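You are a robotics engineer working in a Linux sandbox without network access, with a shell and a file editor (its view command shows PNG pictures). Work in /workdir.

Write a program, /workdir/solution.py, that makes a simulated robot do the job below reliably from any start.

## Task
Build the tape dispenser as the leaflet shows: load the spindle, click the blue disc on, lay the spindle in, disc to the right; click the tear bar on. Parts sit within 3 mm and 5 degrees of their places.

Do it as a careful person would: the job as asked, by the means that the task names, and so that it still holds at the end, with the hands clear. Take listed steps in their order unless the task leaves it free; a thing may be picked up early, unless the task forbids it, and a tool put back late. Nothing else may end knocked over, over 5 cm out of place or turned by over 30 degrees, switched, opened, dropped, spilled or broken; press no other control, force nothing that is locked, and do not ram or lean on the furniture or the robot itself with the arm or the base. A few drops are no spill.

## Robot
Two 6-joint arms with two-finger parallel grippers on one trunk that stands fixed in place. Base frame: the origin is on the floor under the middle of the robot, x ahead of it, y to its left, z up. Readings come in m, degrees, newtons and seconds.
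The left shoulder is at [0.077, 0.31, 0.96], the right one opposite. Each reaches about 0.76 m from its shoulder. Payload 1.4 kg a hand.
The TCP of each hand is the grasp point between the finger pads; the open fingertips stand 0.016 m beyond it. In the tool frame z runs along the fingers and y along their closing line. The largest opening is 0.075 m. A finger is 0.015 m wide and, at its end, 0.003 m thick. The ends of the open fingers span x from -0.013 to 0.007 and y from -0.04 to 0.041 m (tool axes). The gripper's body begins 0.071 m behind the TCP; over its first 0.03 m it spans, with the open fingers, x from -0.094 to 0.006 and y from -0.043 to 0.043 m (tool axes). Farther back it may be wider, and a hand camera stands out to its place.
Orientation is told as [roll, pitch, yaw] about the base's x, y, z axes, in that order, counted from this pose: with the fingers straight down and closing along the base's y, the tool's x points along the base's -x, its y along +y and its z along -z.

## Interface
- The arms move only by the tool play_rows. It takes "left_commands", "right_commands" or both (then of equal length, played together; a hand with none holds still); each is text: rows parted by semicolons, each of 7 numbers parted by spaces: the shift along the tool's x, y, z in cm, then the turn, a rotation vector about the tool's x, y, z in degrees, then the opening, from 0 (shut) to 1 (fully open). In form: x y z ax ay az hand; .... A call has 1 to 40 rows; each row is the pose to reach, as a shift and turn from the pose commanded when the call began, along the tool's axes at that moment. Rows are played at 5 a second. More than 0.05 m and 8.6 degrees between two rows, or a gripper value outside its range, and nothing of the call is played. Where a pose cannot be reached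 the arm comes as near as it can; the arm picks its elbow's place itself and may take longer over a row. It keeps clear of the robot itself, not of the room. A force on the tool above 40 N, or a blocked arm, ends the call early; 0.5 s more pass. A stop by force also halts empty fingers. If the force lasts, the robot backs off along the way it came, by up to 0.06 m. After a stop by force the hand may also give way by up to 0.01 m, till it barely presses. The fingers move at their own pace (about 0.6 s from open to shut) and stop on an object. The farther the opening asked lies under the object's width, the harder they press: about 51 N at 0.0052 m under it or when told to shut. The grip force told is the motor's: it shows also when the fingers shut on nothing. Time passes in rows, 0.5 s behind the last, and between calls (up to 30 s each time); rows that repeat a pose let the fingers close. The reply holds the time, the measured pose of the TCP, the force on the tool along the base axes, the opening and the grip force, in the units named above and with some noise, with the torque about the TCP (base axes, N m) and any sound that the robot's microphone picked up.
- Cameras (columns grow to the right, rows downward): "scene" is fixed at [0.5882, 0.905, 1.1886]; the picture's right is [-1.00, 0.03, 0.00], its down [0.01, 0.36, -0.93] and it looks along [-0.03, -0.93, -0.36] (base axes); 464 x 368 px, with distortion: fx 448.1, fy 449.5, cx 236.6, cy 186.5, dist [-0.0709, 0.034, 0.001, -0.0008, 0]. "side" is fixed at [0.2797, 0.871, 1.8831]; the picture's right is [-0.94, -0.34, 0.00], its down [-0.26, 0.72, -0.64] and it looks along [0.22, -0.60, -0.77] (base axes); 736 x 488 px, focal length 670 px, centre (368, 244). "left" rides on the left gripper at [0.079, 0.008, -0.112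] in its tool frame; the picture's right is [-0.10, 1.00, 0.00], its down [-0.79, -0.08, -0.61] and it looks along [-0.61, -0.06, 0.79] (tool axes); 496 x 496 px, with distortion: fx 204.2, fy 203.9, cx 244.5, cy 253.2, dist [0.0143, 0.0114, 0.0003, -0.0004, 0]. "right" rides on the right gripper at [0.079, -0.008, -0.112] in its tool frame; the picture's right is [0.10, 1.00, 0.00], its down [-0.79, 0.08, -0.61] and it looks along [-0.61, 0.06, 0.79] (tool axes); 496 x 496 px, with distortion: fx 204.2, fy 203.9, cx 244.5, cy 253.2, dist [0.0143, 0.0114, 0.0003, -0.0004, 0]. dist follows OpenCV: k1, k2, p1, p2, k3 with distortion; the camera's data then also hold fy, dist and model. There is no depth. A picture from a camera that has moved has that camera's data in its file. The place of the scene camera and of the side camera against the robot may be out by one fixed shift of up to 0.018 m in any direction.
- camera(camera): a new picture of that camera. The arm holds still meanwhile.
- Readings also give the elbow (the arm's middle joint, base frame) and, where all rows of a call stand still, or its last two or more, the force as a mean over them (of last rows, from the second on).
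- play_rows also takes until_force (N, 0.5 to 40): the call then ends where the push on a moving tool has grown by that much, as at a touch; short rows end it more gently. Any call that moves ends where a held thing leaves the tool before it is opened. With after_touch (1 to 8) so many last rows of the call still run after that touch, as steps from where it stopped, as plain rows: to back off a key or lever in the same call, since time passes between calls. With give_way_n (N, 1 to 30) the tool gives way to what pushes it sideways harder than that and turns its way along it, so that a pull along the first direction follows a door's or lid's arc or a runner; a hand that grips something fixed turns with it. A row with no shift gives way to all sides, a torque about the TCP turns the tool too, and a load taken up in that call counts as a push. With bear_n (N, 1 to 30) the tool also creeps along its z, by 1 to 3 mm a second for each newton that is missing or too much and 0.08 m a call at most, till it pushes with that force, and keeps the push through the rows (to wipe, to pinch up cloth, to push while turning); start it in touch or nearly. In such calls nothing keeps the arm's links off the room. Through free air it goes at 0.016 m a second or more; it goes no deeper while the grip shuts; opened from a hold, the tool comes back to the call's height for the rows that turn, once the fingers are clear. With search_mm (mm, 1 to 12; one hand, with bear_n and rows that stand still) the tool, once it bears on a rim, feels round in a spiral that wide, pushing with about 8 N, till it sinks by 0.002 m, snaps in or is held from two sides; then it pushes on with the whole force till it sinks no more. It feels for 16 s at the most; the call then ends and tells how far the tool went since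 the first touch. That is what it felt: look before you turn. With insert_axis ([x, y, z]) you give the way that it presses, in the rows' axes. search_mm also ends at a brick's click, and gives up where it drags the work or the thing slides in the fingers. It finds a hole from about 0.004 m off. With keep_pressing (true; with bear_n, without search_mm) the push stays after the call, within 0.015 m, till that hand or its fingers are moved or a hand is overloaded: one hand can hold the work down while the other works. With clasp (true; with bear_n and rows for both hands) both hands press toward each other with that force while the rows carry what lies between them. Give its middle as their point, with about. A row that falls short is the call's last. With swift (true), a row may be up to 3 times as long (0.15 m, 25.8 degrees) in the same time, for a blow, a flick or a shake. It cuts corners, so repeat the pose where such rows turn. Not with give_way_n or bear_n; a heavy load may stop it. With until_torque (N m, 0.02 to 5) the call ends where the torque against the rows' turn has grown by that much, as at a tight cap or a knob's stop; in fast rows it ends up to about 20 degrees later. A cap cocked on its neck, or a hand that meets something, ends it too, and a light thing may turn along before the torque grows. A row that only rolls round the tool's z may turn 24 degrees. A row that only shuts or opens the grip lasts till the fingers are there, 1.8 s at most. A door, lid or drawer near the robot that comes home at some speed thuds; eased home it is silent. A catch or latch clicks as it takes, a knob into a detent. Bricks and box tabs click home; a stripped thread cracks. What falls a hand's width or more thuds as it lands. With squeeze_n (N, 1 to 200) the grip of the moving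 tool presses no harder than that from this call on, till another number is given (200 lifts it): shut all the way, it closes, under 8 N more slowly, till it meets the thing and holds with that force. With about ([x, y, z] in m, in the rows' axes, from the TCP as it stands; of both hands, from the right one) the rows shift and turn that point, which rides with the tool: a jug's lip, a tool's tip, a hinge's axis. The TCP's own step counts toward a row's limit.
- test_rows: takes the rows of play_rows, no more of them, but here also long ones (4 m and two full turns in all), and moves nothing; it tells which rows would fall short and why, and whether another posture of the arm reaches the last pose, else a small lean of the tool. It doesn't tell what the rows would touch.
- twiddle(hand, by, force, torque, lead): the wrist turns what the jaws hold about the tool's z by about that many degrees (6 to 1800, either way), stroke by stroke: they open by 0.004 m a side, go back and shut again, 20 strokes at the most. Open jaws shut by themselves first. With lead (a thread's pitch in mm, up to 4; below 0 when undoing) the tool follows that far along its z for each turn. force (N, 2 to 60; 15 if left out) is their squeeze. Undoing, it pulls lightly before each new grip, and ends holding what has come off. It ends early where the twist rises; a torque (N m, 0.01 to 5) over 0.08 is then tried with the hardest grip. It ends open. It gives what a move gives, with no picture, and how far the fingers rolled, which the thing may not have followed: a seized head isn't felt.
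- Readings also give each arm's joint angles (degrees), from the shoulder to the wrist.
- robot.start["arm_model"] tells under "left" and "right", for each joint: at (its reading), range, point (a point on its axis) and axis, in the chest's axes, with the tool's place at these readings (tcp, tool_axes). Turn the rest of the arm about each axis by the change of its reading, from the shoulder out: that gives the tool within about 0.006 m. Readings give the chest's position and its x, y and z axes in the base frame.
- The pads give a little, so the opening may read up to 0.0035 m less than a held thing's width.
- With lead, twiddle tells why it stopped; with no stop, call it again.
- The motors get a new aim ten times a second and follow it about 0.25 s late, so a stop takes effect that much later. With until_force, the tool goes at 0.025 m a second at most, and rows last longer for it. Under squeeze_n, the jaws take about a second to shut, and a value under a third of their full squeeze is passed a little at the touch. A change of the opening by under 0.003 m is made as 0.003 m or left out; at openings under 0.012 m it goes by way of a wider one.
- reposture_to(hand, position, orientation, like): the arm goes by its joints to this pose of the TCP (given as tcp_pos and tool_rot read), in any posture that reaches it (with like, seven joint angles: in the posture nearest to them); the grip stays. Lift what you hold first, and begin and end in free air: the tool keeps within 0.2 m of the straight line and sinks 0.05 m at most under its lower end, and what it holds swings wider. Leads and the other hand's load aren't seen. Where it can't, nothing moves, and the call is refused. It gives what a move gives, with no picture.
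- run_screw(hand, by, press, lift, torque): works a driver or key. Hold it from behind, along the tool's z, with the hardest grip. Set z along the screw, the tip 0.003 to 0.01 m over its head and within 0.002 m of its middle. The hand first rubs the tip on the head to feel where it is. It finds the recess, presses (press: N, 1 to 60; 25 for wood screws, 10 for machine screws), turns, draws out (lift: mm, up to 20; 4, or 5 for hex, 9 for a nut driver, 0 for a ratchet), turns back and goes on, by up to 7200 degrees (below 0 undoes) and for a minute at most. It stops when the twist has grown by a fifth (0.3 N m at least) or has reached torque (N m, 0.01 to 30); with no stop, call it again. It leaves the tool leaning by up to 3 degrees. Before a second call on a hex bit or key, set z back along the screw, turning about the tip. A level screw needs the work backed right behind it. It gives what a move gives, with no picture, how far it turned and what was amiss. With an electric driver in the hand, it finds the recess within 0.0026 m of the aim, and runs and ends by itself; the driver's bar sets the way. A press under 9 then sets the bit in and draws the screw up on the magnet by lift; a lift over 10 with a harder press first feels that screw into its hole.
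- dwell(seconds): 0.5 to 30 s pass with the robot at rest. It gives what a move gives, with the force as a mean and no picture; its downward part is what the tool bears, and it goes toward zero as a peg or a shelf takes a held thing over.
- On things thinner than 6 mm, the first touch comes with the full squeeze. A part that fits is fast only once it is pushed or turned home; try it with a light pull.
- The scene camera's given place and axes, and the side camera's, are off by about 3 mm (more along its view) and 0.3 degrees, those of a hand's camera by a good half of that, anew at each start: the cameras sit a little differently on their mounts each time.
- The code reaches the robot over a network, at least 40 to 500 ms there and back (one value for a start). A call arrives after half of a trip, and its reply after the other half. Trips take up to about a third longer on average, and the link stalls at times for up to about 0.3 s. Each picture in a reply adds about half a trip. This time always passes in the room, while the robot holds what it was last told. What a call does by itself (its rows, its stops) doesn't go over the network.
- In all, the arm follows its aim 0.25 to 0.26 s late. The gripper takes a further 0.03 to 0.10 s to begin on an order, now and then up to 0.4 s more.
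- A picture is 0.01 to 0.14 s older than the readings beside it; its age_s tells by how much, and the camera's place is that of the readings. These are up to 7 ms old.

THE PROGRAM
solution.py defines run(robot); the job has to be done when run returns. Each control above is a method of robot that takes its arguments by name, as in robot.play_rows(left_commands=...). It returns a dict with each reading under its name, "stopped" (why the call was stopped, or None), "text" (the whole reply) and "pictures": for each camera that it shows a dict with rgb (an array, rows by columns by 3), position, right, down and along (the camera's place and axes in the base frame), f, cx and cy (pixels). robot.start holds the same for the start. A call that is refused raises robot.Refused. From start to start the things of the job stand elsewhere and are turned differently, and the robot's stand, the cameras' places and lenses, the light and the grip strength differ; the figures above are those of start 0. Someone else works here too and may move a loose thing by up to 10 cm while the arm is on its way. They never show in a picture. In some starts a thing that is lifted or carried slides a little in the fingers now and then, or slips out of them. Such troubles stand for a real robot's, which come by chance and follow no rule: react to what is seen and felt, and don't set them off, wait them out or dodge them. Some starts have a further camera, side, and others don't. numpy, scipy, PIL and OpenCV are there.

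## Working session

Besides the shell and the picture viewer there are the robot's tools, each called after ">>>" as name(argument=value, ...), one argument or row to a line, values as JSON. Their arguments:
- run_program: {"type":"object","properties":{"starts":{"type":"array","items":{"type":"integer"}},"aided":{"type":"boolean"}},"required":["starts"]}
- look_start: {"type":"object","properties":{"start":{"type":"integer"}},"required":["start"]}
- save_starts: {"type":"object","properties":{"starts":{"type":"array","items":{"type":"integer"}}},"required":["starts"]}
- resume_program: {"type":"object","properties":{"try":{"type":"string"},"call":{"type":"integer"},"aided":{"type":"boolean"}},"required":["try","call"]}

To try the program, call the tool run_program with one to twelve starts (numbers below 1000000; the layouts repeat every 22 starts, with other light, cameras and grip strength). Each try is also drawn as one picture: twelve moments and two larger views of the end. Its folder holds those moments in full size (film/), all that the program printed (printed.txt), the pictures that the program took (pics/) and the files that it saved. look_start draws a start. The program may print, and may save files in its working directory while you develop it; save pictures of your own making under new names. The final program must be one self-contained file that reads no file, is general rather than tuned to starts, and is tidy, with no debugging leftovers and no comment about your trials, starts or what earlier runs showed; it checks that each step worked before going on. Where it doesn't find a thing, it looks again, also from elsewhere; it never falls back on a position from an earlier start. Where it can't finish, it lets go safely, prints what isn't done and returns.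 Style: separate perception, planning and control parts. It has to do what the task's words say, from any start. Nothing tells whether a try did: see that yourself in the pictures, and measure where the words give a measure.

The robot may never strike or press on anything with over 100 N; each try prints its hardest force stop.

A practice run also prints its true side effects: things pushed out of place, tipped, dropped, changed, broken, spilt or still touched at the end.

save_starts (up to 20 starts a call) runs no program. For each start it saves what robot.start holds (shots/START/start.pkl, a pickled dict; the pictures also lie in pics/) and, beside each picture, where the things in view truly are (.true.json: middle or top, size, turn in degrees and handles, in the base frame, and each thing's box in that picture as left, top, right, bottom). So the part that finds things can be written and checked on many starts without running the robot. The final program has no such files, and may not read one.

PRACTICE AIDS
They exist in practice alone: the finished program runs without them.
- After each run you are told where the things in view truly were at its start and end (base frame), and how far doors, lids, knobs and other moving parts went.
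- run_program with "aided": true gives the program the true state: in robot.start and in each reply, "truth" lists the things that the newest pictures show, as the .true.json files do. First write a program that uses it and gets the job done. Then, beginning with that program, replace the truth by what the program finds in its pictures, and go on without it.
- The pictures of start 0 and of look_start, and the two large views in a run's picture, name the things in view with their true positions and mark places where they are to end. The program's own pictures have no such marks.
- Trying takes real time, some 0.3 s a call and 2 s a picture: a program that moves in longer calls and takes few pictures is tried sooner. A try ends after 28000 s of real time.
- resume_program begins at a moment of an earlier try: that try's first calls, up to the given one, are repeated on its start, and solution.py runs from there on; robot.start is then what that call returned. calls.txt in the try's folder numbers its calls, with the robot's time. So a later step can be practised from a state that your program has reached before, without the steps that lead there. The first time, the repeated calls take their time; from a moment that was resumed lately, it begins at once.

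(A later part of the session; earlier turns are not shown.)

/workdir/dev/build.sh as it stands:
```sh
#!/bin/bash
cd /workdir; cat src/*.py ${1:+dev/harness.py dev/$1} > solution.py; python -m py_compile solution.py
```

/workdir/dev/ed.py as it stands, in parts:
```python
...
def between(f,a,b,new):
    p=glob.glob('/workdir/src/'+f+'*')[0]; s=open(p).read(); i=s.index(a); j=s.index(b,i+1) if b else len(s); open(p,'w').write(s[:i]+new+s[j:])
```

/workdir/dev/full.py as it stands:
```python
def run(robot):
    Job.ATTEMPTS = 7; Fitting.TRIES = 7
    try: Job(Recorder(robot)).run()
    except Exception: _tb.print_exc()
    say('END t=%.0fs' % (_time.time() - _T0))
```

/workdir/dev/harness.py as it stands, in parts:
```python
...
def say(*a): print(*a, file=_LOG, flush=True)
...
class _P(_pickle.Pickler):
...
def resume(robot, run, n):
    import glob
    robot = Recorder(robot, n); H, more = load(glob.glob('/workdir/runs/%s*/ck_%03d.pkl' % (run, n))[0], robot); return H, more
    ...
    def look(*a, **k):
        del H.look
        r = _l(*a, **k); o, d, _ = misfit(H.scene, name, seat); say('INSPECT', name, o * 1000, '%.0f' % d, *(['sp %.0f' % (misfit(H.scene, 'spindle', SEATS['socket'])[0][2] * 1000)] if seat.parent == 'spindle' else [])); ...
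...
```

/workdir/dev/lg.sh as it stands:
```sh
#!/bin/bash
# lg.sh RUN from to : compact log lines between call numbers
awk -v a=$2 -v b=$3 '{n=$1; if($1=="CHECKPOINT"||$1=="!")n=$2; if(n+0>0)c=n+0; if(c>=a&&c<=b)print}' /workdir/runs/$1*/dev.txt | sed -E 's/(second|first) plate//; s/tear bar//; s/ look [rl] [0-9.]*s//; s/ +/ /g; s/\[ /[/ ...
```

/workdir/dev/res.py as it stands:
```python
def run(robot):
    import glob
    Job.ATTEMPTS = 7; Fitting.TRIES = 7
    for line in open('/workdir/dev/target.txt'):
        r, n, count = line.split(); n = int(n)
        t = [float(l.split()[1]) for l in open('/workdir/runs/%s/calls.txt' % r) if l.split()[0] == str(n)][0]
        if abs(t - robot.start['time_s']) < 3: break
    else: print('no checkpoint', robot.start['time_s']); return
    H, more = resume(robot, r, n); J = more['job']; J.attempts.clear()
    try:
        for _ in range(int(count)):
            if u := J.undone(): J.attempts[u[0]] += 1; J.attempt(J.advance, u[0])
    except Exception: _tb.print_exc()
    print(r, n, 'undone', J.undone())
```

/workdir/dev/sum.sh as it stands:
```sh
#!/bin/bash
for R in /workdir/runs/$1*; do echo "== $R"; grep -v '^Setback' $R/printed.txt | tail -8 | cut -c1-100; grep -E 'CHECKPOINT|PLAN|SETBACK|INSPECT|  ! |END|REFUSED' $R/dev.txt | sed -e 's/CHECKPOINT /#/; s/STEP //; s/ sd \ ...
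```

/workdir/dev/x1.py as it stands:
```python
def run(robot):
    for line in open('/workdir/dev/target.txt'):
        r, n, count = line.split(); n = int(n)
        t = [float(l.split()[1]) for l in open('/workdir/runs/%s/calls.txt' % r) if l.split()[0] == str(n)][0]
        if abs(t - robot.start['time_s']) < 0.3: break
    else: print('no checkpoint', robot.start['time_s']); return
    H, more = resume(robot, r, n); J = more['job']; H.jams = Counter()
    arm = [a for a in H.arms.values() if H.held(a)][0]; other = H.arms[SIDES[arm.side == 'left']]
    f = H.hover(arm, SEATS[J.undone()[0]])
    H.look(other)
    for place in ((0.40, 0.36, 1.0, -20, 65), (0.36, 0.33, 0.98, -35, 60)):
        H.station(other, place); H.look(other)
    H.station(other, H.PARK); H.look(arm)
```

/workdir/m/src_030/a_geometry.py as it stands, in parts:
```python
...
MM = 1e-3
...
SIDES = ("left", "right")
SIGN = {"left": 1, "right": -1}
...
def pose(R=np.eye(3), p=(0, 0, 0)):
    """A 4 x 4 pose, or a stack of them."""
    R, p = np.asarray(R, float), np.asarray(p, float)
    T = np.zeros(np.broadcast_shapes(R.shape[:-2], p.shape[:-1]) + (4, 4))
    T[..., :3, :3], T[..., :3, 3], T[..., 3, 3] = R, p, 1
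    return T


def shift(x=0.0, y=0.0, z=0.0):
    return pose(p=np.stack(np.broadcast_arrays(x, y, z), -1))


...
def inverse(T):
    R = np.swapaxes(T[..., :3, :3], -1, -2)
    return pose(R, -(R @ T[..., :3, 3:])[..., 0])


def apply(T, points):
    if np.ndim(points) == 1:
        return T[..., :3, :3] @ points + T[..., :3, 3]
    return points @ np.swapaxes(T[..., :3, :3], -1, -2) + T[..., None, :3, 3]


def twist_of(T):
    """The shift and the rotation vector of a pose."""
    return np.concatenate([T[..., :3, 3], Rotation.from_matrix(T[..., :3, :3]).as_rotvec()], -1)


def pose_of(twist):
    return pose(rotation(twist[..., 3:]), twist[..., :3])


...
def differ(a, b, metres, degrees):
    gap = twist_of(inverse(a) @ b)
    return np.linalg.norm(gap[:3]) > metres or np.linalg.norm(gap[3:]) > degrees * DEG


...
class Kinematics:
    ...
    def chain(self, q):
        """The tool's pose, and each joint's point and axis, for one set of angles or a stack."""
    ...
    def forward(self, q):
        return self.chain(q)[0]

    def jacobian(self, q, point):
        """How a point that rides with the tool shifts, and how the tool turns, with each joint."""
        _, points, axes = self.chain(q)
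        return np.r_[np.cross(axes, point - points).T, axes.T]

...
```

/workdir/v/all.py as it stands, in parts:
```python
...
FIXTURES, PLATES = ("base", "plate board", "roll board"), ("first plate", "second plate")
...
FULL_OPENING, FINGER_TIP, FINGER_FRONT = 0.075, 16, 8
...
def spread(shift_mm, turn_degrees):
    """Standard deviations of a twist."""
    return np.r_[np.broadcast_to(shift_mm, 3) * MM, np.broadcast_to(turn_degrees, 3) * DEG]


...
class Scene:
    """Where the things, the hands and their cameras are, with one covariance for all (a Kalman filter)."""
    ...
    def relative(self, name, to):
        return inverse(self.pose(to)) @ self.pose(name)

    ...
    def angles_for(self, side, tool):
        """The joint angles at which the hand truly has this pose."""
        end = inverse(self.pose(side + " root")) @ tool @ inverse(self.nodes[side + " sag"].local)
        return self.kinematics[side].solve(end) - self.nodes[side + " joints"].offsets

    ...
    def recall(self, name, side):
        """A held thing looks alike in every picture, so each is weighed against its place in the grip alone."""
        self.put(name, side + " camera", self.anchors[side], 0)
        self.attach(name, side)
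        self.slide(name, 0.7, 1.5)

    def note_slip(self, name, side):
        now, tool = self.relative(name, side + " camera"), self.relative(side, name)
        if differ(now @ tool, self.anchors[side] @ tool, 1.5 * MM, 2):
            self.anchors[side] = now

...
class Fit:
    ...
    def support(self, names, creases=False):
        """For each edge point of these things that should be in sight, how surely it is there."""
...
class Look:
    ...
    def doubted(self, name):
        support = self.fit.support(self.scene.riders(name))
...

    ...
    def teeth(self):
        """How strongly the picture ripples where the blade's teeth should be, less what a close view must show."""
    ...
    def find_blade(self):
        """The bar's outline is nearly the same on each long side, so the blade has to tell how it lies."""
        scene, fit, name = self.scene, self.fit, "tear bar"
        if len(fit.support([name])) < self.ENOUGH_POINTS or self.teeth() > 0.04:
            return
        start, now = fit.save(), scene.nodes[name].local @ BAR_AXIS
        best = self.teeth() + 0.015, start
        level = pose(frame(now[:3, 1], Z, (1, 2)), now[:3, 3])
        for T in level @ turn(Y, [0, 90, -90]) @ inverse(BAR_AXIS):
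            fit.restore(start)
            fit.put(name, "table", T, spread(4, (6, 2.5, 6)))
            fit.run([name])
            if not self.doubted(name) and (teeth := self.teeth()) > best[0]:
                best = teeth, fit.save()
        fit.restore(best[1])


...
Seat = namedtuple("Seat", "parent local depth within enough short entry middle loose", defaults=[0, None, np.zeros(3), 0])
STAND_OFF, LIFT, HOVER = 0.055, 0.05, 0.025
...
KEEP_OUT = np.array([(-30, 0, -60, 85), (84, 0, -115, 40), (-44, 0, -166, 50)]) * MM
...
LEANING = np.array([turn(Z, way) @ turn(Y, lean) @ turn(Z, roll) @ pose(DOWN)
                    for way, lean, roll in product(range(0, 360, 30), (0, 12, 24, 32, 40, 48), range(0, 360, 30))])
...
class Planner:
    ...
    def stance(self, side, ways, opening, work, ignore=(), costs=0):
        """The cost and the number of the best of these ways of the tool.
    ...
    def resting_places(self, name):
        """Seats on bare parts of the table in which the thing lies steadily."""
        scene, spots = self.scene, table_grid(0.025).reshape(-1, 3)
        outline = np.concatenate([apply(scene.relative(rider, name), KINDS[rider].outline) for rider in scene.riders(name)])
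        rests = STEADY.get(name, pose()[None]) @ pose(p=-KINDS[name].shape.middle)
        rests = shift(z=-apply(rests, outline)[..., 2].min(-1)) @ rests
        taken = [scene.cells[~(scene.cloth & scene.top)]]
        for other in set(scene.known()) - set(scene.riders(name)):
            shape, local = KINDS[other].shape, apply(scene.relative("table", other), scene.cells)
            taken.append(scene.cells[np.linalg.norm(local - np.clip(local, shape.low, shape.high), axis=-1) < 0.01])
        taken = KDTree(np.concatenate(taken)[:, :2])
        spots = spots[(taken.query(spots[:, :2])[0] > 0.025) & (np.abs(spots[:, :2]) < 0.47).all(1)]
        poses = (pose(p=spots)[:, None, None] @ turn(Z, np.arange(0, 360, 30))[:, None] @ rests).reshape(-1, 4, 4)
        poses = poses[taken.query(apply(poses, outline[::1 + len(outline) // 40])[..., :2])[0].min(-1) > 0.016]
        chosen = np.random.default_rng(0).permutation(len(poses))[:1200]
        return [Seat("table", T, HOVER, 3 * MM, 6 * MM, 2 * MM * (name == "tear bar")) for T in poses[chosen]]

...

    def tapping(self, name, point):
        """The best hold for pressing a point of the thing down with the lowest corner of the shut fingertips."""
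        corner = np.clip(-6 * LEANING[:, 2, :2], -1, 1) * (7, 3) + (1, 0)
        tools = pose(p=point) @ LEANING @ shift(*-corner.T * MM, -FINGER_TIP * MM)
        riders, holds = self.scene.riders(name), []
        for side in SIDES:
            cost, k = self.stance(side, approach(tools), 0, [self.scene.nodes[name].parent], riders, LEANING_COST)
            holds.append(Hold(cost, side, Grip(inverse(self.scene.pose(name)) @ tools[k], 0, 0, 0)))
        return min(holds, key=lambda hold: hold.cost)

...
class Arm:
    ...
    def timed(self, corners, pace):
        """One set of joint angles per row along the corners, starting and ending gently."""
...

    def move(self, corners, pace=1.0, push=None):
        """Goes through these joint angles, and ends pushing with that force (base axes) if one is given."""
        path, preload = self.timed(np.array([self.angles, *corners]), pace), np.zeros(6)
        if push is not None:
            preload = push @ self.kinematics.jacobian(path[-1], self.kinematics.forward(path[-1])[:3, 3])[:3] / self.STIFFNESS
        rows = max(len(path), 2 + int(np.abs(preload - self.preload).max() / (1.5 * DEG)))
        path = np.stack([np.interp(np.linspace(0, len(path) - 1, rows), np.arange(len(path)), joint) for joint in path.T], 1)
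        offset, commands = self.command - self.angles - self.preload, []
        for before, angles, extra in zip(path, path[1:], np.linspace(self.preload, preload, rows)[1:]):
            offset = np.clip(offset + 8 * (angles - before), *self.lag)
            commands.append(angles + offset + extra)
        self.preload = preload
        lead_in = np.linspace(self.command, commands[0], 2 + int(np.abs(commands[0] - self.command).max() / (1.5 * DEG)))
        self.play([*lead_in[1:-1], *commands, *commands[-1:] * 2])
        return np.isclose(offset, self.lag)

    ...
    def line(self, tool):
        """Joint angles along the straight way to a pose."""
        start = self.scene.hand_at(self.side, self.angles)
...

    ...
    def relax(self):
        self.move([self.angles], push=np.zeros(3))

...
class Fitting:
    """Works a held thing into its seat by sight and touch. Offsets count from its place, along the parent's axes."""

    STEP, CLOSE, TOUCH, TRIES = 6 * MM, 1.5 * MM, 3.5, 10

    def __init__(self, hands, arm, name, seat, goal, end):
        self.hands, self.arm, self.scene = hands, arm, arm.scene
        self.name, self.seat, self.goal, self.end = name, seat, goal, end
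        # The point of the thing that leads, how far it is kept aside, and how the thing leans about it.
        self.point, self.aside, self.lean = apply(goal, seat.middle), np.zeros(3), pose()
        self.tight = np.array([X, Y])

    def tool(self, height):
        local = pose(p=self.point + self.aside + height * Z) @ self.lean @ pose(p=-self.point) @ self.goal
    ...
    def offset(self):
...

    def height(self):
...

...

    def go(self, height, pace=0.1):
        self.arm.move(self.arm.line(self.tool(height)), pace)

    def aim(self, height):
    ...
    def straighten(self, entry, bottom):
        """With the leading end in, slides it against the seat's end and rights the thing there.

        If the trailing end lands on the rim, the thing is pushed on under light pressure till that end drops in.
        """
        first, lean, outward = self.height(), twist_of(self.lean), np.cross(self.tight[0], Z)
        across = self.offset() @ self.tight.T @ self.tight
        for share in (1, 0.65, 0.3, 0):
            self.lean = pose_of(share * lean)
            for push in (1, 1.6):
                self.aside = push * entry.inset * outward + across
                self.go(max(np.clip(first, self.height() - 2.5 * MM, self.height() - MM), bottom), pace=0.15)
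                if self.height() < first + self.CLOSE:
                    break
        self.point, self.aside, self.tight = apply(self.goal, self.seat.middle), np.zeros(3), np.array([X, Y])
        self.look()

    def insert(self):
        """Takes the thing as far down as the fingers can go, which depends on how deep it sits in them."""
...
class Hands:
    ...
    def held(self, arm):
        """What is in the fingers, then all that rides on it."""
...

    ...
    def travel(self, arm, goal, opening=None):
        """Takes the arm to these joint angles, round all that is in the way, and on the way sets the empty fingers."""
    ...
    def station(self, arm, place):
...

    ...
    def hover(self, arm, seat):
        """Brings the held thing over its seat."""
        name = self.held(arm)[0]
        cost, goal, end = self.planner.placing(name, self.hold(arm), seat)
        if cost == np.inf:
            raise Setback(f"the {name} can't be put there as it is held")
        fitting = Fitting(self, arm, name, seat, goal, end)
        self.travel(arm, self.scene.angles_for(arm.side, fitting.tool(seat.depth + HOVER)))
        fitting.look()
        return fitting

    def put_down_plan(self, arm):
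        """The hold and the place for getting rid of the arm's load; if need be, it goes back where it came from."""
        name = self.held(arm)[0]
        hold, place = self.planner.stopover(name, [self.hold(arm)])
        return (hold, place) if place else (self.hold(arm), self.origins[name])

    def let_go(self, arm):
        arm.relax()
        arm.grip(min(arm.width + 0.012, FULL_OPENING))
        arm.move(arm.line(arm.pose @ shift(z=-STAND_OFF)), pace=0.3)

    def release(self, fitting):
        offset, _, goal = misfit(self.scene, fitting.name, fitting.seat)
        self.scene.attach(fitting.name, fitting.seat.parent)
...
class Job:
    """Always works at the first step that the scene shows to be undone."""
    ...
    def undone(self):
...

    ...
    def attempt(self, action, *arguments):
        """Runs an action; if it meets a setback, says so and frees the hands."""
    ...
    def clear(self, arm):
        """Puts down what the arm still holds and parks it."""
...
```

```bash
cd /workdir && mkdir -p m/src_034 && cp src/*.py m/src_034/ && cat > /tmp/e.py <<'EOF'
import sys; sys.path.insert(0,"/workdir/dev"); from ed import *
sub('g', '''    def move(self, corners, pace=1.0, push=None):
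        """Goes through these joint angles, and ends pushing with that force (base axes) if one is given."""
        path, preload = self.timed(np.array([self.angles, *corners]), pace), np.zeros(6)
        if push is not None:
            preload = push @ self.kinematics.jacobian(path[-1], self.kinematics.forward(path[-1])[:3, 3])[:3] / self.STIFFNESS
''', '''    def give(self, angles, force, point=ZERO):
        """How far the joints yield while a point that rides on the tool pushes with this force (base axes)."""
        return force @ self.kinematics.jacobian(angles, apply(self.kinematics.forward(angles), point))[:3] / self.STIFFNESS

    def move(self, corners, pace=1.0, push=ZERO):
        """Goes through these joint angles, and ends pushing with that force."""
        path = self.timed(np.array([self.angles, *corners]), pace)
        preload = self.give(path[-1], push)
''')
sub('g', "self.move([self.angles], push=np.zeros(3))", "self.move([self.angles])")
sub('g', '''    def go(self, height, pace=0.1):
        self.arm.move(self.arm.line(self.tool(height)), pace)
''', '''    def go(self, height, pace=0.1, push=ZERO):
        """Takes the thing to that height, where its leading point may push sideways with some force."""
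        arm, tool, parent = self.arm, self.tool(height), self.scene.pose(self.seat.parent)
        path, point = arm.line(tool), apply(inverse(tool) @ parent, self.point + height * Z)
        arm.move(path + np.linspace(0, arm.give(path[-1], parent[:3, :3] @ push, point), len(path) + 1)[1:], pace)
''')
between('g', "        first, lean, outward = self.height()", "        self.point, self.aside, self.tight = apply(self.goal, self.seat.middle), np.zeros(3)", '''        first, lean, push = self.height(), twist_of(self.lean), self.SIDE_STIFFNESS * entry.inset * np.cross(self.tight[0], Z)
        self.aside = self.offset() @ self.tight.T @ self.tight
        for share in (1, 0.65, 0.3, 0):
            self.lean = pose_of(share * lean)
            for effort in (1, 1.9):
                self.go(max(np.clip(first, self.height() - 4 * MM, self.height() - MM), bottom), 0.15, effort * push)
                if self.height() < first + self.CLOSE:
                    break
''')
sub('g', "    STEP, CLOSE, TOUCH, TRIES = 6 * MM, 1.5 * MM, 3.5, 10\n", "    STEP, CLOSE, TOUCH, TRIES = 6 * MM, 1.5 * MM, 3.5, 10\n    SIDE_STIFFNESS = 0.27 / MM\n")
sub('f', 'Seat("table", T, HOVER, 3 * MM, 6 * MM, 2 * MM', 'Seat("table", T, HOVER, 3 * MM, 14 * MM, 2 * MM')
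sub('f', '''    def tapping(self, name, point):''', '''    def side_view(self, side, name):
        """A pose in which this hand sees the face of a plate that the other holds upright, and keeps away from that."""
        scene, other, T = self.scene, SIDES[side == "left"], self.scene.pose(name)
        tools, facing = pose(p=T[:3, 3]) @ LEANING @ shift(z=-0.26), np.abs(LEANING[:, :3, 2] @ T[:3, 1])
        joints = scene.kinematics[other].chain(scene.nodes[other + " joints"].angles[None])[1][0]
        limb = np.r_[apply(scene.pose(other), KEEP_OUT[:, :3]), np.linspace(joints[2], joints[3], 5)]
        apart = KDTree(limb).query(apply(tools, KEEP_OUT[:, :3]))[0].min(-1) > 0.17
        fit = apart & (facing > 0.4) & (SIGN[side] * LEANING[:, 1, 2] < 0.1)
        cost, k = self.stance(side, tools[:, None], FULL_OPENING, (), costs=np.where(fit, 10 * (1 - facing), np.inf))
        return tools[k] if cost < np.inf else None

    def tapping(self, name, point):''')
sub('h', '''        fitting.look()
        return fitting
''', '''        fitting.look()
        if name in PLATES and seat.entry:
            self.cross_check(arm)
        return fitting

    def cross_check(self, arm):
        """A hand's camera sees its own plate edge-on, so the other hand looks whether that has slid in the fingers."""
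        scene, name, other = self.scene, self.held(arm)[0], self.arms[SIDES[arm.side == "left"]]
        if not self.held(other) and (tool := self.planner.side_view(other.side, name)) is not None:
            self.travel(other, scene.angles_for(other.side, tool), FULL_OPENING)
            slid = scene.nodes[name].local @ shift(z=np.array([0, -8, -16]) * MM)
            if name not in self.look(other, options=[(name, slid, spread((4, 0.3, 4), (0.2, 4, 0.3)))]).missed:
                scene.note_slip(name, arm.side, 3, 3)
            scene.recall(name, arm.side)
            self.station(other, self.PARK)
''')
sub('c', '''    def note_slip(self, name, side):
        now, tool = self.relative(name, side + " camera"), self.relative(side, name)
        if differ(now @ tool, self.anchors[side] @ tool, 1.5 * MM, 2):''', '''    def note_slip(self, name, side, shift_mm=1.5, turn_degrees=2):
        now, tool = self.relative(name, side + " camera"), self.relative(side, name)
        if differ(now @ tool, self.anchors[side] @ tool, shift_mm * MM, turn_degrees):''')
sub('e', '''        best = self.teeth() + 0.015, start
''', '''        best, least = (self.teeth() + 0.015, start), max(fit.support([name]).mean() - 0.2, self.DOUBTFUL)
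''')
sub('e', '''            if not self.doubted(name) and (teeth := self.teeth()) > best[0]:''', '''            if np.sum(fit.support([name]) - least) > 0 and (teeth := self.teeth()) > best[0]:''')
EOF
python /tmp/e.py; cat src/a_geometry.py; sed -n 120,200p dev/harness.py
```

```text
"""Builds the tape dispenser with two arms and their hand cameras.

Geometry    poses, solid shapes, the parts, the hand and the arm
Perception  one filter over all parts and the arms' errors, fed by edges in the pictures
Planning    grips, resting places and collision-free paths
Control     arm moves, picking, fitting, and the job's steps with their checks
"""
from collections import Counter, namedtuple
from contextlib import contextmanager, suppress
from functools import lru_cache
from itertools import product

import cv2
import numpy as np
from scipy.spatial import ConvexHull, KDTree
from scipy.spatial.transform import Rotation

# ======================================================================================
# Geometry
# ======================================================================================

MM = 1e-3
DEG = np.pi / 180
X, Y, Z = np.eye(3)
SIDES = ("left", "right")
SIGN = {"left": 1, "right": -1}
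DOWN = np.diag([-1.0, 1.0, -1.0])


def unit(v):
    return v / np.linalg.norm(v, axis=-1, keepdims=True)


def rotation(vector):
    return Rotation.from_rotvec(np.reshape(vector, (-1, 3))).as_matrix().reshape(np.shape(vector) + (3,))


def pose(R=np.eye(3), p=(0, 0, 0)):
    """A 4 x 4 pose, or a stack of them."""
    R, p = np.asarray(R, float), np.asarray(p, float)
    T = np.zeros(np.broadcast_shapes(R.shape[:-2], p.shape[:-1]) + (4, 4))
    T[..., :3, :3], T[..., :3, 3], T[..., 3, 3] = R, p, 1
    return T


def shift(x=0.0, y=0.0, z=0.0):
    return pose(p=np.stack(np.broadcast_arrays(x, y, z), -1))


def turn(axis, degrees):
    return pose(rotation(np.multiply.outer(np.asarray(degrees) * DEG, axis)))


def inverse(T):
    R = np.swapaxes(T[..., :3, :3], -1, -2)
    return pose(R, -(R @ T[..., :3, 3:])[..., 0])


def apply(T, points):
    if np.ndim(points) == 1:
        return T[..., :3, :3] @ points + T[..., :3, 3]
    return points @ np.swapaxes(T[..., :3, :3], -1, -2) + T[..., None, :3, 3]


def twist_of(T):
    """The shift and the rotation vector of a pose."""
    return np.concatenate([T[..., :3, 3], Rotation.from_matrix(T[..., :3, :3]).as_rotvec()], -1)


def pose_of(twist):
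    return pose(rotation(twist[..., 3:]), twist[..., :3])


def adjoint(T):
    """Carries a small twist from the frame T into the frame that T is given in."""
    R = T[:3, :3]
    return np.block([[R, np.cross(T[:3, 3], R.T).T], [np.zeros((3, 3)), R]])


def angle_between(a, b):
    return np.arccos(np.clip(np.sum(unit(a) * unit(b), -1), -1, 1)) / DEG


def differ(a, b, metres, degrees):
    gap = twist_of(inverse(a) @ b)
    return np.linalg.norm(gap[:3]) > metres or np.linalg.norm(gap[3:]) > degrees * DEG


def frame(first, second, axes):
    """The rotation whose two named axes point along the first direction and as near the second as can be."""
    a, b = axes
    R = np.zeros(np.broadcast_shapes(np.shape(first), np.shape(second)) + (3,))
    R[..., a] = unit(first)
    R[..., b] = unit(second - np.sum(second * R[..., a], -1, keepdims=True) * R[..., a])
    R[..., 3 - a - b] = np.cross(R[..., (4 - a - b) % 3], R[..., (5 - a - b) % 3])
    return R


def tool_pose(position, roll_pitch_yaw):
    return pose(Rotation.from_euler("xyz", roll_pitch_yaw, degrees=True).as_matrix() @ DOWN, position)


class Kinematics:
    """One arm: base turn, shoulder, elbow, wrist pitch, wrist yaw and roll."""

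    UPPER, FORE, FORE_OFFSET, WRIST, SHOULDER = 0.264, 0.245, 0.06, 0.074, 0.02
    TOOL = np.array([0.044, 0, 0.1663])
    LINKS = np.array([[0, 0, 0], [SHOULDER, 0, 0], [0, 0, UPPER], [-FORE_OFFSET, 0, FORE], [0, 0, WRIST], [0, 0, 0]])
    AXES = np.array([Z, Y, Y, Y, -X, Z])
    LIMITS = np.array([[-140, 140], [-88, 118], [2, 175], [-88, 88], [-88, 88], [-118, 118]]) * DEG

    def __init__(self, start, side):
        points = start["arm_model"][side]["point"]
        self.root = np.array([*points[0][:2], points[1][2]]) + start["chest position"]

    def chain(self, q):
        """The tool's pose, and each joint's point and axis, for one set of angles or a stack."""
        q = np.asarray(q)
        R = np.broadcast_to(np.eye(3), q.shape[:-1] + (3, 3))
        p, points, axes = self.root, [], []
        for j, (link, axis) in enumerate(zip(self.LINKS, self.AXES)):
            p = p + R @ link
            points.append(p)
            axes.append(R @ axis)
            R = R @ rotation(np.multiply.outer(q[..., j], axis))
        return pose(R, p + R @ self.TOOL), np.stack(points, -2), np.stack(axes, -2)

    def forward(self, q):
        return self.chain(q)[0]

    def jacobian(self, q, point):
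        """How a point that rides with the tool shifts, and how the tool turns, with each joint."""
        _, points, axes = self.chain(q)
        return np.r_[np.cross(axes, point - points).T, axes.T]

    def solve(self, T):
        """The angles for a pose or a stack. Out of reach, the elbow comes out beyond straight."""
        wrist = T[..., :3, 3] - T[..., :3, :3] @ self.TOOL - self.root
        base = np.arctan2(wrist[..., 1], wrist[..., 0])
        R = rotation(np.multiply.outer(-base, Z)) @ T[..., :3, :3]
        yaw = np.arcsin(np.clip(R[..., 1, 2], -1, 1))
        pitch = np.arctan2(R[..., 0, 2], R[..., 2, 2]) % (2 * np.pi)
        roll = np.arctan2(R[..., 1, 0], R[..., 1, 1])
        out = np.hypot(wrist[..., 0], wrist[..., 1]) - self.SHOULDER - self.WRIST * np.sin(pitch)
        up = wrist[..., 2] - self.WRIST * np.cos(pitch)
        fore, crook = np.hypot(self.FORE, self.FORE_OFFSET), np.arctan2(self.FORE_OFFSET, self.FORE)
        bend = np.arccos(np.clip((out**2 + up**2 - self.UPPER**2 - fore**2) / (2 * self.UPPER * fore), -1, 1))
        shoulder = np.arctan2(out, up) - np.arctan2(fore * np.sin(bend), self.UPPER + fore * np.cos(bend))
        return np.stack([base, shoulder, bend + crook, pitch - shoulder - bend - crook, yaw, roll], -1)

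    def margin(self, q):
        """Degrees left to the nearest joint limit or to a stretched elbow."""
        limits = self.LIMITS.copy()
        limits[2, 0] = 30 * DEG
        return np.minimum(q - limits[:, 0], limits[:, 1] - q).min(-1) / DEG
_plan = Job.plan
def _dev_plan(J, step):
    name, hold, place = r = _plan(J, step)
    say('PLAN', name, hold.side, 'cost %.1f' % hold.cost, hold.side and 'pitch %.0f w %.0f' % (angle_between(hold.grip.tool[:3, 2], -Z), hold.grip.width * 1000), '' if place is SEATS[step] or place is None else 'via %s %s' % (place.parent, place.local[:3, 3] * 1000))
    return r
Job.plan = _dev_plan
_inspect = Hands.inspect
def _dev_inspect(H, arm, name, seat, goal, height):
    _l = H.look
    def look(*a, **k):
        del H.look
        r = _l(*a, **k); o, d, _ = misfit(H.scene, name, seat); say('INSPECT', name, o * 1000, '%.0f' % d, *(['sp %.0f' % (misfit(H.scene, 'spindle', SEATS['socket'])[0][2] * 1000)] if seat.parent == 'spindle' else [])); return r
    H.look = look
    try: _inspect(H, arm, name, seat, goal, height)
    finally: vars(H).pop('look', None)
Hands.inspect = _dev_inspect
_recover = Hands.recover
def _dev_recover(H): say('SETBACK', _sys.exc_info()[1]); _recover(H)
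Hands.recover = _dev_recover
_press = Arm.press
def _dev_press(arm, tool):
    _QUIET[0] = False
    try: _press(arm, tool)
    finally: _QUIET[0] = True
Arm.press = _dev_press
def resume_job(robot, run, n):
    H, more = resume(robot, run, n); J = more['job']; _survey = H.survey
    J.build()
    if not J.undone(): J.attempt(H.survey, ("base", "spindle", "tear bar", *PLATES), 2); J.build()
    for arm in 2 * list(H.arms.values()): J.attempt(J.clear, arm)
    print('undone', J.undone())
```

```bash
cd /workdir && sed -i 's/^X, Y, Z = np.eye(3)$/X, Y, Z = np.eye(3)\nZERO = np.zeros(3)/' src/a_geometry.py && sed -i 's/np\.zeros(3)/ZERO/g' src/f_planning.py src/g_arm.py src/h_hands.py && cat >> dev/harness.py <<'EOF'
_note = Scene.note_slip
def _dev_note(sc, name, side, *a):
    if a:
        tool = sc.relative(side, name); d = twist_of(inverse(sc.anchors[side]) @ sc.relative(name, side + ' camera'))
        say('CROSS', d * _U)
    return _note(sc, name, side, *a)
Scene.note_slip = _dev_note
EOF
sed -i 's/PLAN|SETBACK|INSPECT/PLAN|SETBACK|CROSS|INSPECT/' dev/sum.sh
sed -i "s/J.attempts.clear()/J.attempts.clear(); vars(H).setdefault('jams', Counter())/" dev/res.py
cat > dev/target.txt <<'EOF'
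034_start62 94 1
034_start47 56 1
034_start45 126 1
034_start57 123 1
030_start24 90 1
030_start43 110 1
EOF
dev/build.sh res.py; for r in 034_start62 034_start47 034_start45 034_start57; do grep -E "CHECKPOINT" runs/$r/dev.txt | head -8 | tr '\n' ';' | cut -c1-330; echo; done
```

```text
CHECKPOINT 26 STEP socket #0 t=81s;CHECKPOINT 57 STEP left slot #0 t=176s;CHECKPOINT 94 STEP left slot #1 t=297s;CHECKPOINT 119 STEP left slot #2 t=388s;CHECKPOINT 145 STEP left slot #3 t=480s;CHECKPOINT 162 STEP left slot #4 t=530s;CHECKPOINT 202 STEP right slot #0 t=658s;CHECKPOINT 238 STEP right slot #1 t=796s;

CHECKPOINT 22 STEP left slot #0 t=76s;CHECKPOINT 56 STEP left slot #1 t=182s;CHECKPOINT 76 STEP left slot #2 t=246s;CHECKPOINT 101 STEP right slot #0 t=337s;CHECKPOINT 136 STEP red roll #0 t=435s;CHECKPOINT 142 STEP red roll #1 t=453s;CHECKPOINT 165 STEP spacer #0 t=511s;CHECKPOINT 189 STEP yellow roll #0 t=568s;

CHECKPOINT 22 STEP socket #0 t=67s;CHECKPOINT 52 STEP left slot #0 t=139s;CHECKPOINT 92 STEP right slot #0 t=237s;CHECKPOINT 126 STEP right slot #1 t=343s;CHECKPOINT 148 STEP right slot #2 t=404s;CHECKPOINT 172 STEP red roll #0 t=468s;CHECKPOINT 198 STEP spacer #0 t=530s;CHECKPOINT 222 STEP yellow roll #0 t=586s;

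CHECKPOINT 22 STEP left slot #0 t=70s;CHECKPOINT 52 STEP left slot #1 t=154s;CHECKPOINT 123 STEP left slot #2 t=357s;CHECKPOINT 178 STEP left slot #3 t=515s;CHECKPOINT 230 STEP left slot #4 t=667s;CHECKPOINT 285 STEP left slot #5 t=879s;CHECKPOINT 347 STEP left slot #6 t=1109s;
```

>>> resume_program(
  try="034_start57",
  call=123,
  aided=true,
)

```text
start 57: the program ran to its end; ended at 220 s after 2 calls; force stops 0; side effects: td side1 is still touched; picture: runs/038_start57/film.png
truly, at the start (base frame, m): dispenser base middle [0.528, 0.022, 0.798], turned -109.0 degrees; side plate middle [0.535, -0.142, 0.804], turned -90.0 degrees; side plate middle [0.535, -0.198, 0.804], turned -90.0 degrees; tape spindle middle [0.44, 0.2, 0.827], turned -90.0 degrees; red tape roll middle [0.36, 0.328, 0.768], turned -134.0 degrees; yellow tape roll middle [0.517, 0.352, 0.774], turned 58.0 degrees; spacer ring middle [0.565, 0.2, 0.771], turned -90.0 degrees; blue end disc middle [0.445, -0.17, 0.773], turned -90.0 degrees; tear bar middle [0.347, -0.208, 0.765], turned 168.0 degrees; side plate board middle [0.465, -0.17, 0.762], turned -90.0 degrees; tape roll board middle [0.5, 0.26, 0.772], turned -90.0 degrees
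truly, at the end (base frame, m): dispenser base middle [0.528, 0.022, 0.798], turned -109.0 degrees; side plate middle [0.535, -0.142, 0.804], turned -90.0 degrees; side plate middle [0.575, 0.057, 0.872], turned -109.0 degrees; tape spindle middle [0.44, 0.2, 0.827], turned -90.0 degrees; red tape roll middle [0.36, 0.328, 0.768], turned -134.0 degrees; yellow tape roll middle [0.517, 0.352, 0.774], turned 58.0 degrees; spacer ring middle [0.565, 0.2, 0.771], turned -90.0 degrees; blue end disc middle [0.445, -0.17, 0.773], turned -90.0 degrees; tear bar middle [0.347, -0.208, 0.765], turned 168.0 degrees; tape roll board middle [0.5, 0.26, 0.772], turned -90.0 degrees; side plate board middle [0.465, -0.17, 0.762], turned -90.0 degrees; tape dispenser leaflet middle [0.794, 0.285, 0.883], turned -99.0 degrees
Setback: the right arm doesn't get there
034_start45 126 undone ['right slot', 'red roll', 'spacer', 'yellow roll', 'boss', 'notches', 'ridge']
```

```bash
cd /workdir && cat > dev/res.py <<'EOF'
def run(robot):
    import glob
    Job.ATTEMPTS = 7; Fitting.TRIES = 7
    for line in open('/workdir/dev/target.txt'):
        r, n, count = line.split(); n = int(n)
        H, more = resume(robot, r, n)
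        if all(np.abs(H.arms[s].reading[:3, 3] - robot.start[s + '_tcp_pos']).max() < 0.0015 for s in SIDES): break
    else: print('no checkpoint', robot.start['time_s']); return
    J = more['job']; J.attempts.clear(); vars(H).setdefault('jams', Counter())
    try:
        for _ in range(int(count)):
            if u := J.undone(): J.attempts[u[0]] += 1; J.attempt(J.advance, u[0])
    except Exception: _tb.print_exc()
    print(r, n, 'undone', J.undone())
EOF
dev/build.sh res.py
```

```text
(no output)
```

>>> resume_program(
  try="034_start57",
  call=123,
  aided=true,
)

```text
start 57: the program ran to its end; ended at 263 s after 25 calls; force stops 0; side effects: none; picture: runs/039_start57/film.png
truly, at the start (base frame, m): dispenser base middle [0.528, 0.022, 0.798], turned -109.0 degrees; side plate middle [0.535, -0.142, 0.804], turned -90.0 degrees; side plate middle [0.535, -0.198, 0.804], turned -90.0 degrees; tape spindle middle [0.44, 0.2, 0.827], turned -90.0 degrees; red tape roll middle [0.36, 0.328, 0.768], turned -134.0 degrees; yellow tape roll middle [0.517, 0.352, 0.774], turned 58.0 degrees; spacer ring middle [0.565, 0.2, 0.771], turned -90.0 degrees; blue end disc middle [0.445, -0.17, 0.773], turned -90.0 degrees; tear bar middle [0.347, -0.208, 0.765], turned 168.0 degrees; side plate board middle [0.465, -0.17, 0.762], turned -90.0 degrees; tape roll board middle [0.5, 0.26, 0.772], turned -90.0 degrees
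truly, at the end (base frame, m): dispenser base middle [0.528, 0.022, 0.798], turned -109.0 degrees; side plate middle [0.535, -0.142, 0.804], turned -90.0 degrees; side plate middle [0.577, 0.057, 0.808], turned -109.0 degrees; tape spindle middle [0.44, 0.2, 0.827], turned -90.0 degrees; red tape roll middle [0.36, 0.328, 0.768], turned -134.0 degrees; yellow tape roll middle [0.517, 0.352, 0.774], turned 58.0 degrees; spacer ring middle [0.565, 0.2, 0.771], turned -90.0 degrees; blue end disc middle [0.445, -0.17, 0.773], turned -90.0 degrees; tear bar middle [0.347, -0.208, 0.765], turned 168.0 degrees; tape roll board middle [0.5, 0.26, 0.772], turned -90.0 degrees; side plate board middle [0.465, -0.17, 0.762], turned -90.0 degrees; tape dispenser leaflet middle [0.794, 0.285, 0.883], turned -99.0 degrees
034_start57 123 undone ['right slot', 'red roll', 'spacer', 'yellow roll', 'boss', 'notches', 'ridge']
```

>>> resume_program(
  try="034_start62",
  call=94,
  aided=true,
)

```text
start 62: the program ran to its end; ended at 262 s after 32 calls; force stops 0; side effects: none; picture: runs/040_start62/film.png
truly, at the start (base frame, m): dispenser base middle [0.567, 0.003, 0.798], turned -96.0 degrees; side plate middle [0.535, -0.142, 0.804], turned -90.0 degrees; side plate middle [0.535, -0.198, 0.804], turned -90.0 degrees; tape spindle middle [0.421, 0.157, 0.827], turned 8.0 degrees; red tape roll middle [0.374, 0.28, 0.771], turned -95.0 degrees; yellow tape roll middle [0.553, 0.406, 0.771], turned 72.0 degrees; spacer ring middle [0.565, 0.2, 0.771], turned -90.0 degrees; blue end disc middle [0.445, -0.17, 0.773], turned -90.0 degrees; tear bar middle [0.369, -0.239, 0.765], turned 106.0 degrees; tape roll board middle [0.5, 0.26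, 0.772], turned -90.0 degrees; side plate board middle [0.465, -0.17, 0.762], turned -90.0 degrees
truly, at the end (base frame, m): dispenser base middle [0.567, 0.003, 0.798], turned -96.0 degrees; side plate middle [0.535, -0.142, 0.804], turned -90.0 degrees; side plate middle [0.607, 0.048, 0.808], turned -96.0 degrees; tape spindle middle [0.441, 0.2, 0.837], turned 29.0 degrees; red tape roll middle [0.374, 0.28, 0.771], turned -95.0 degrees; yellow tape roll middle [0.553, 0.406, 0.771], turned 72.0 degrees; spacer ring middle [0.565, 0.2, 0.771], turned -90.0 degrees; blue end disc middle [0.445, -0.17, 0.773], turned -90.0 degrees; tear bar middle [0.369, -0.239, 0.765], turned 106.0 degrees; tape roll board middle [0.5, 0.26, 0.772], turned -90.0 degrees; side plate board middle [0.465, -0.17, 0.762], turned -90.0 degrees; tape dispenser leaflet middle [0.814, 0.146, 0.883], turned -88.0 degrees
034_start62 94 undone ['right slot', 'red roll', 'spacer', 'yellow roll', 'boss', 'notches', 'ridge']
```

```bash
cd /workdir && ls runs | tail -3; dev/lg.sh 039 0 999 | head -50; echo; dev/lg.sh 040 0 999 | head -50
```

```text
038_start57
039_start57
040_start62
CHECKPOINT 123 STEP left slot #0 t=5s
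PLAN left cost 2.6 pitch 30 w 8 
125 base 166/0.87 71/0.85 te [-3.9 -10.9 -8.3] low 792 tilt 5/1
125 seen off [1.9 -0.8 43.4] rot [-0.2 -0.5 -0.1] F [-8.1 3.4 -1.6]
127 
CROSS [4.7 0.3 -11.6 0.2 -3.5 -0.2]
131 base 173/0.87 76/0.89 te [-6. -9.7 3.2] low 785 tilt 12/12
131 seen off [8. -2. 22.1] rot [-0.3 -12.2 0. ] F [-1.2 1.1 -2.3]
134 base 171/0.87 76/0.89 te [-5.7 -9.2 2.4] low 784 tilt 11/10
134 seen off [4. 1. 22.5] rot [-0. -10.2 0.3] F [-7. 3.2 -0.8]
135 go 16.5 off [3.2 0.1 15.4] rot [-0. -10.6 -0.2] F [6.6 -2.7 -1.2]
136 go 10.0 off [2.8 -0.1 8.8] rot [-0. -10.6 -0.2] F [-3.2 2.1 0.6]
137 base 194/0.85 60/0.88 te [-5.9 -9.9 3.6] low 771 tilt 11/10
137 seen off [1.4 0.2 8.3] rot [0.1 -9.9 -0.4] F [-3.2 2.1 0.6]
138 go 7.3 off [2.3 -0.1 7.9] rot [-0.1 -11.4 -0.3] F [7.3 -2.8 -0.9]
139 go 6.9 off [0.6 -0.3 6.9] rot [-0.1 -7.3 -0.2] F [-6.2 3. -0.5]
140 go 5.9 off [-0.4 -0.6 6. ] rot [-0.1 -3.5 -0.1] F [-6.7 3.5 -0.2]
141 go 5.0 off [-1.1 -0.3 4.7] rot [0. 0.1 -0.1] F [-3.5 1.8 -0.4]
142 base 201/0.87 37/0.89 te [-5. -10. 3.8] low 767 tilt 1/0
142 seen off [-1.1 0.2 4.2] rot [0.1 0.4 -0. ] F [-3.5 1.8 -0.4]
143 go 0.5 off [0. -0.1 2.4] rot [0. 0. 0.] F [6.9 -3.5 0. ]
144 base 203/0.87 35/0.88 te [-5.2 -10. 3.2] low 763 tilt 2/0
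144 seen off [-0.7 0.1 0.8] rot [-0. 0.3 0. ] F [6.9 -3.5 0. ]
148 49/0.87 te [-4.2 -9.8 0.9] low 762 tilt 0/0
INSPECT [-0. 0. 1.1] 0

CHECKPOINT 94 STEP left slot #0 t=5s
PLAN right cost 6.3 pitch 55 w 8 
 98 base 164/0.79 85/0.61 te [-3.5 -23.1 -0.2] low 801 tilt 1/1
 98 seen off [-2.6 -4.4 40.7] rot [-0.5 0.9 -0.3] F [6.9 7.3 -0.9]
100 
CROSS [-0.8 -0.2 -0.3 -0.1 0.6 0. ]
104 base 99/0.75 85/0.62 te [-3.5 -22.4 0.1] low 786 tilt 8/8
104 seen off [6.3 1.1 25.1] rot [0.3 -8.1 0.6] F [-1. -1.6 -1.3]
107 base 104/0.75 85/0.61 te [-3.1 -22.4 -0.5] low 785 tilt 7/7
107 seen off [5.3 1.3 24.1] rot [0.3 -7.4 -0.3] F [-5.7 -6.3 0.4]
110 base 108/0.72 85/0.62 te [-3.1 -21.9 0.1] low 782 tilt 8/8
110 seen off [5.1 0.2 21.2] rot [0. -8.3 0.1] F [-1.5 -1. -2. ]
111 go 15.2 off [5.1 0.6 16.3] rot [0.3 -7.9 0. ] F [-6.2 -6.1 1.2]
112 go 12.0 off [5.9 0.1 12.8] rot [0. -7.8 -0.2] F [-1.5 -1.3 1.6]
113 base 116/0.69 85/0.61 te [-4.2 -22.4 0.2] low 776 tilt 7/8
113 seen off [7.7 -0. 14.9] rot [0.1 -8.5 -0.5] F [-1.5 -1.3 1.6]
114 go 13.9 off [2.3 1.3 14.9] rot [0.4 -8.3 -0.2] F [3.3 0. -3. ]
115 go 13.9 off [1. 1.3 14.8] rot [0.2 -5.2 0.2] F [-2.2 -2.8 0.4]
116 go 13.8 off [0.3 1.7 14.1] rot [0.3 -2.6 0.1] F [-5.6 -6.2 0.1]
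117 go 13.1 off [0.4 1.2 13.3] rot [0.2 -0.2 0.1] F [-6.7 -7.1 -0.1]
118 base 139/0.78 77/0.68 te [-4.4 -22.4 -0.5] low 775 tilt 1/0
118 seen off [1.4 -0. 14.2] rot [0.2 0. -0.1] F [-6.7 -7.1 -0.1]
119 go 8.2 off [2.6 0.2 8. ] rot [0.2 -0.4 -0.3] F [7.2 5.2 -0.8]
120 go 2.0 off [2.3 -0.2 4.4] rot [0.1 -0.4 -0. ] F [2.6 2.2 1. ]
121 go 0.5 off [2.6 -0.4 1.4] rot [0.1 -0.5 -0.2] F [1.3 0. 1.6]
122 base 156/0.76 41/0.64 te [-3.7 -22.7 0.1] low 762 tilt 1/0
122 seen off [0.7 -0.2 1.8] rot [0.1 -0.2 -0.2] F [1.3 0. 1.6]
126 65/0.49 te [-3.3 -22.4 -0.7] low 762 tilt 0/1
INSPECT [-0.1 -0. 1.6] 1
```

```bash
cd /workdir && dev/build.sh full.py
```

```text
(no output)
```

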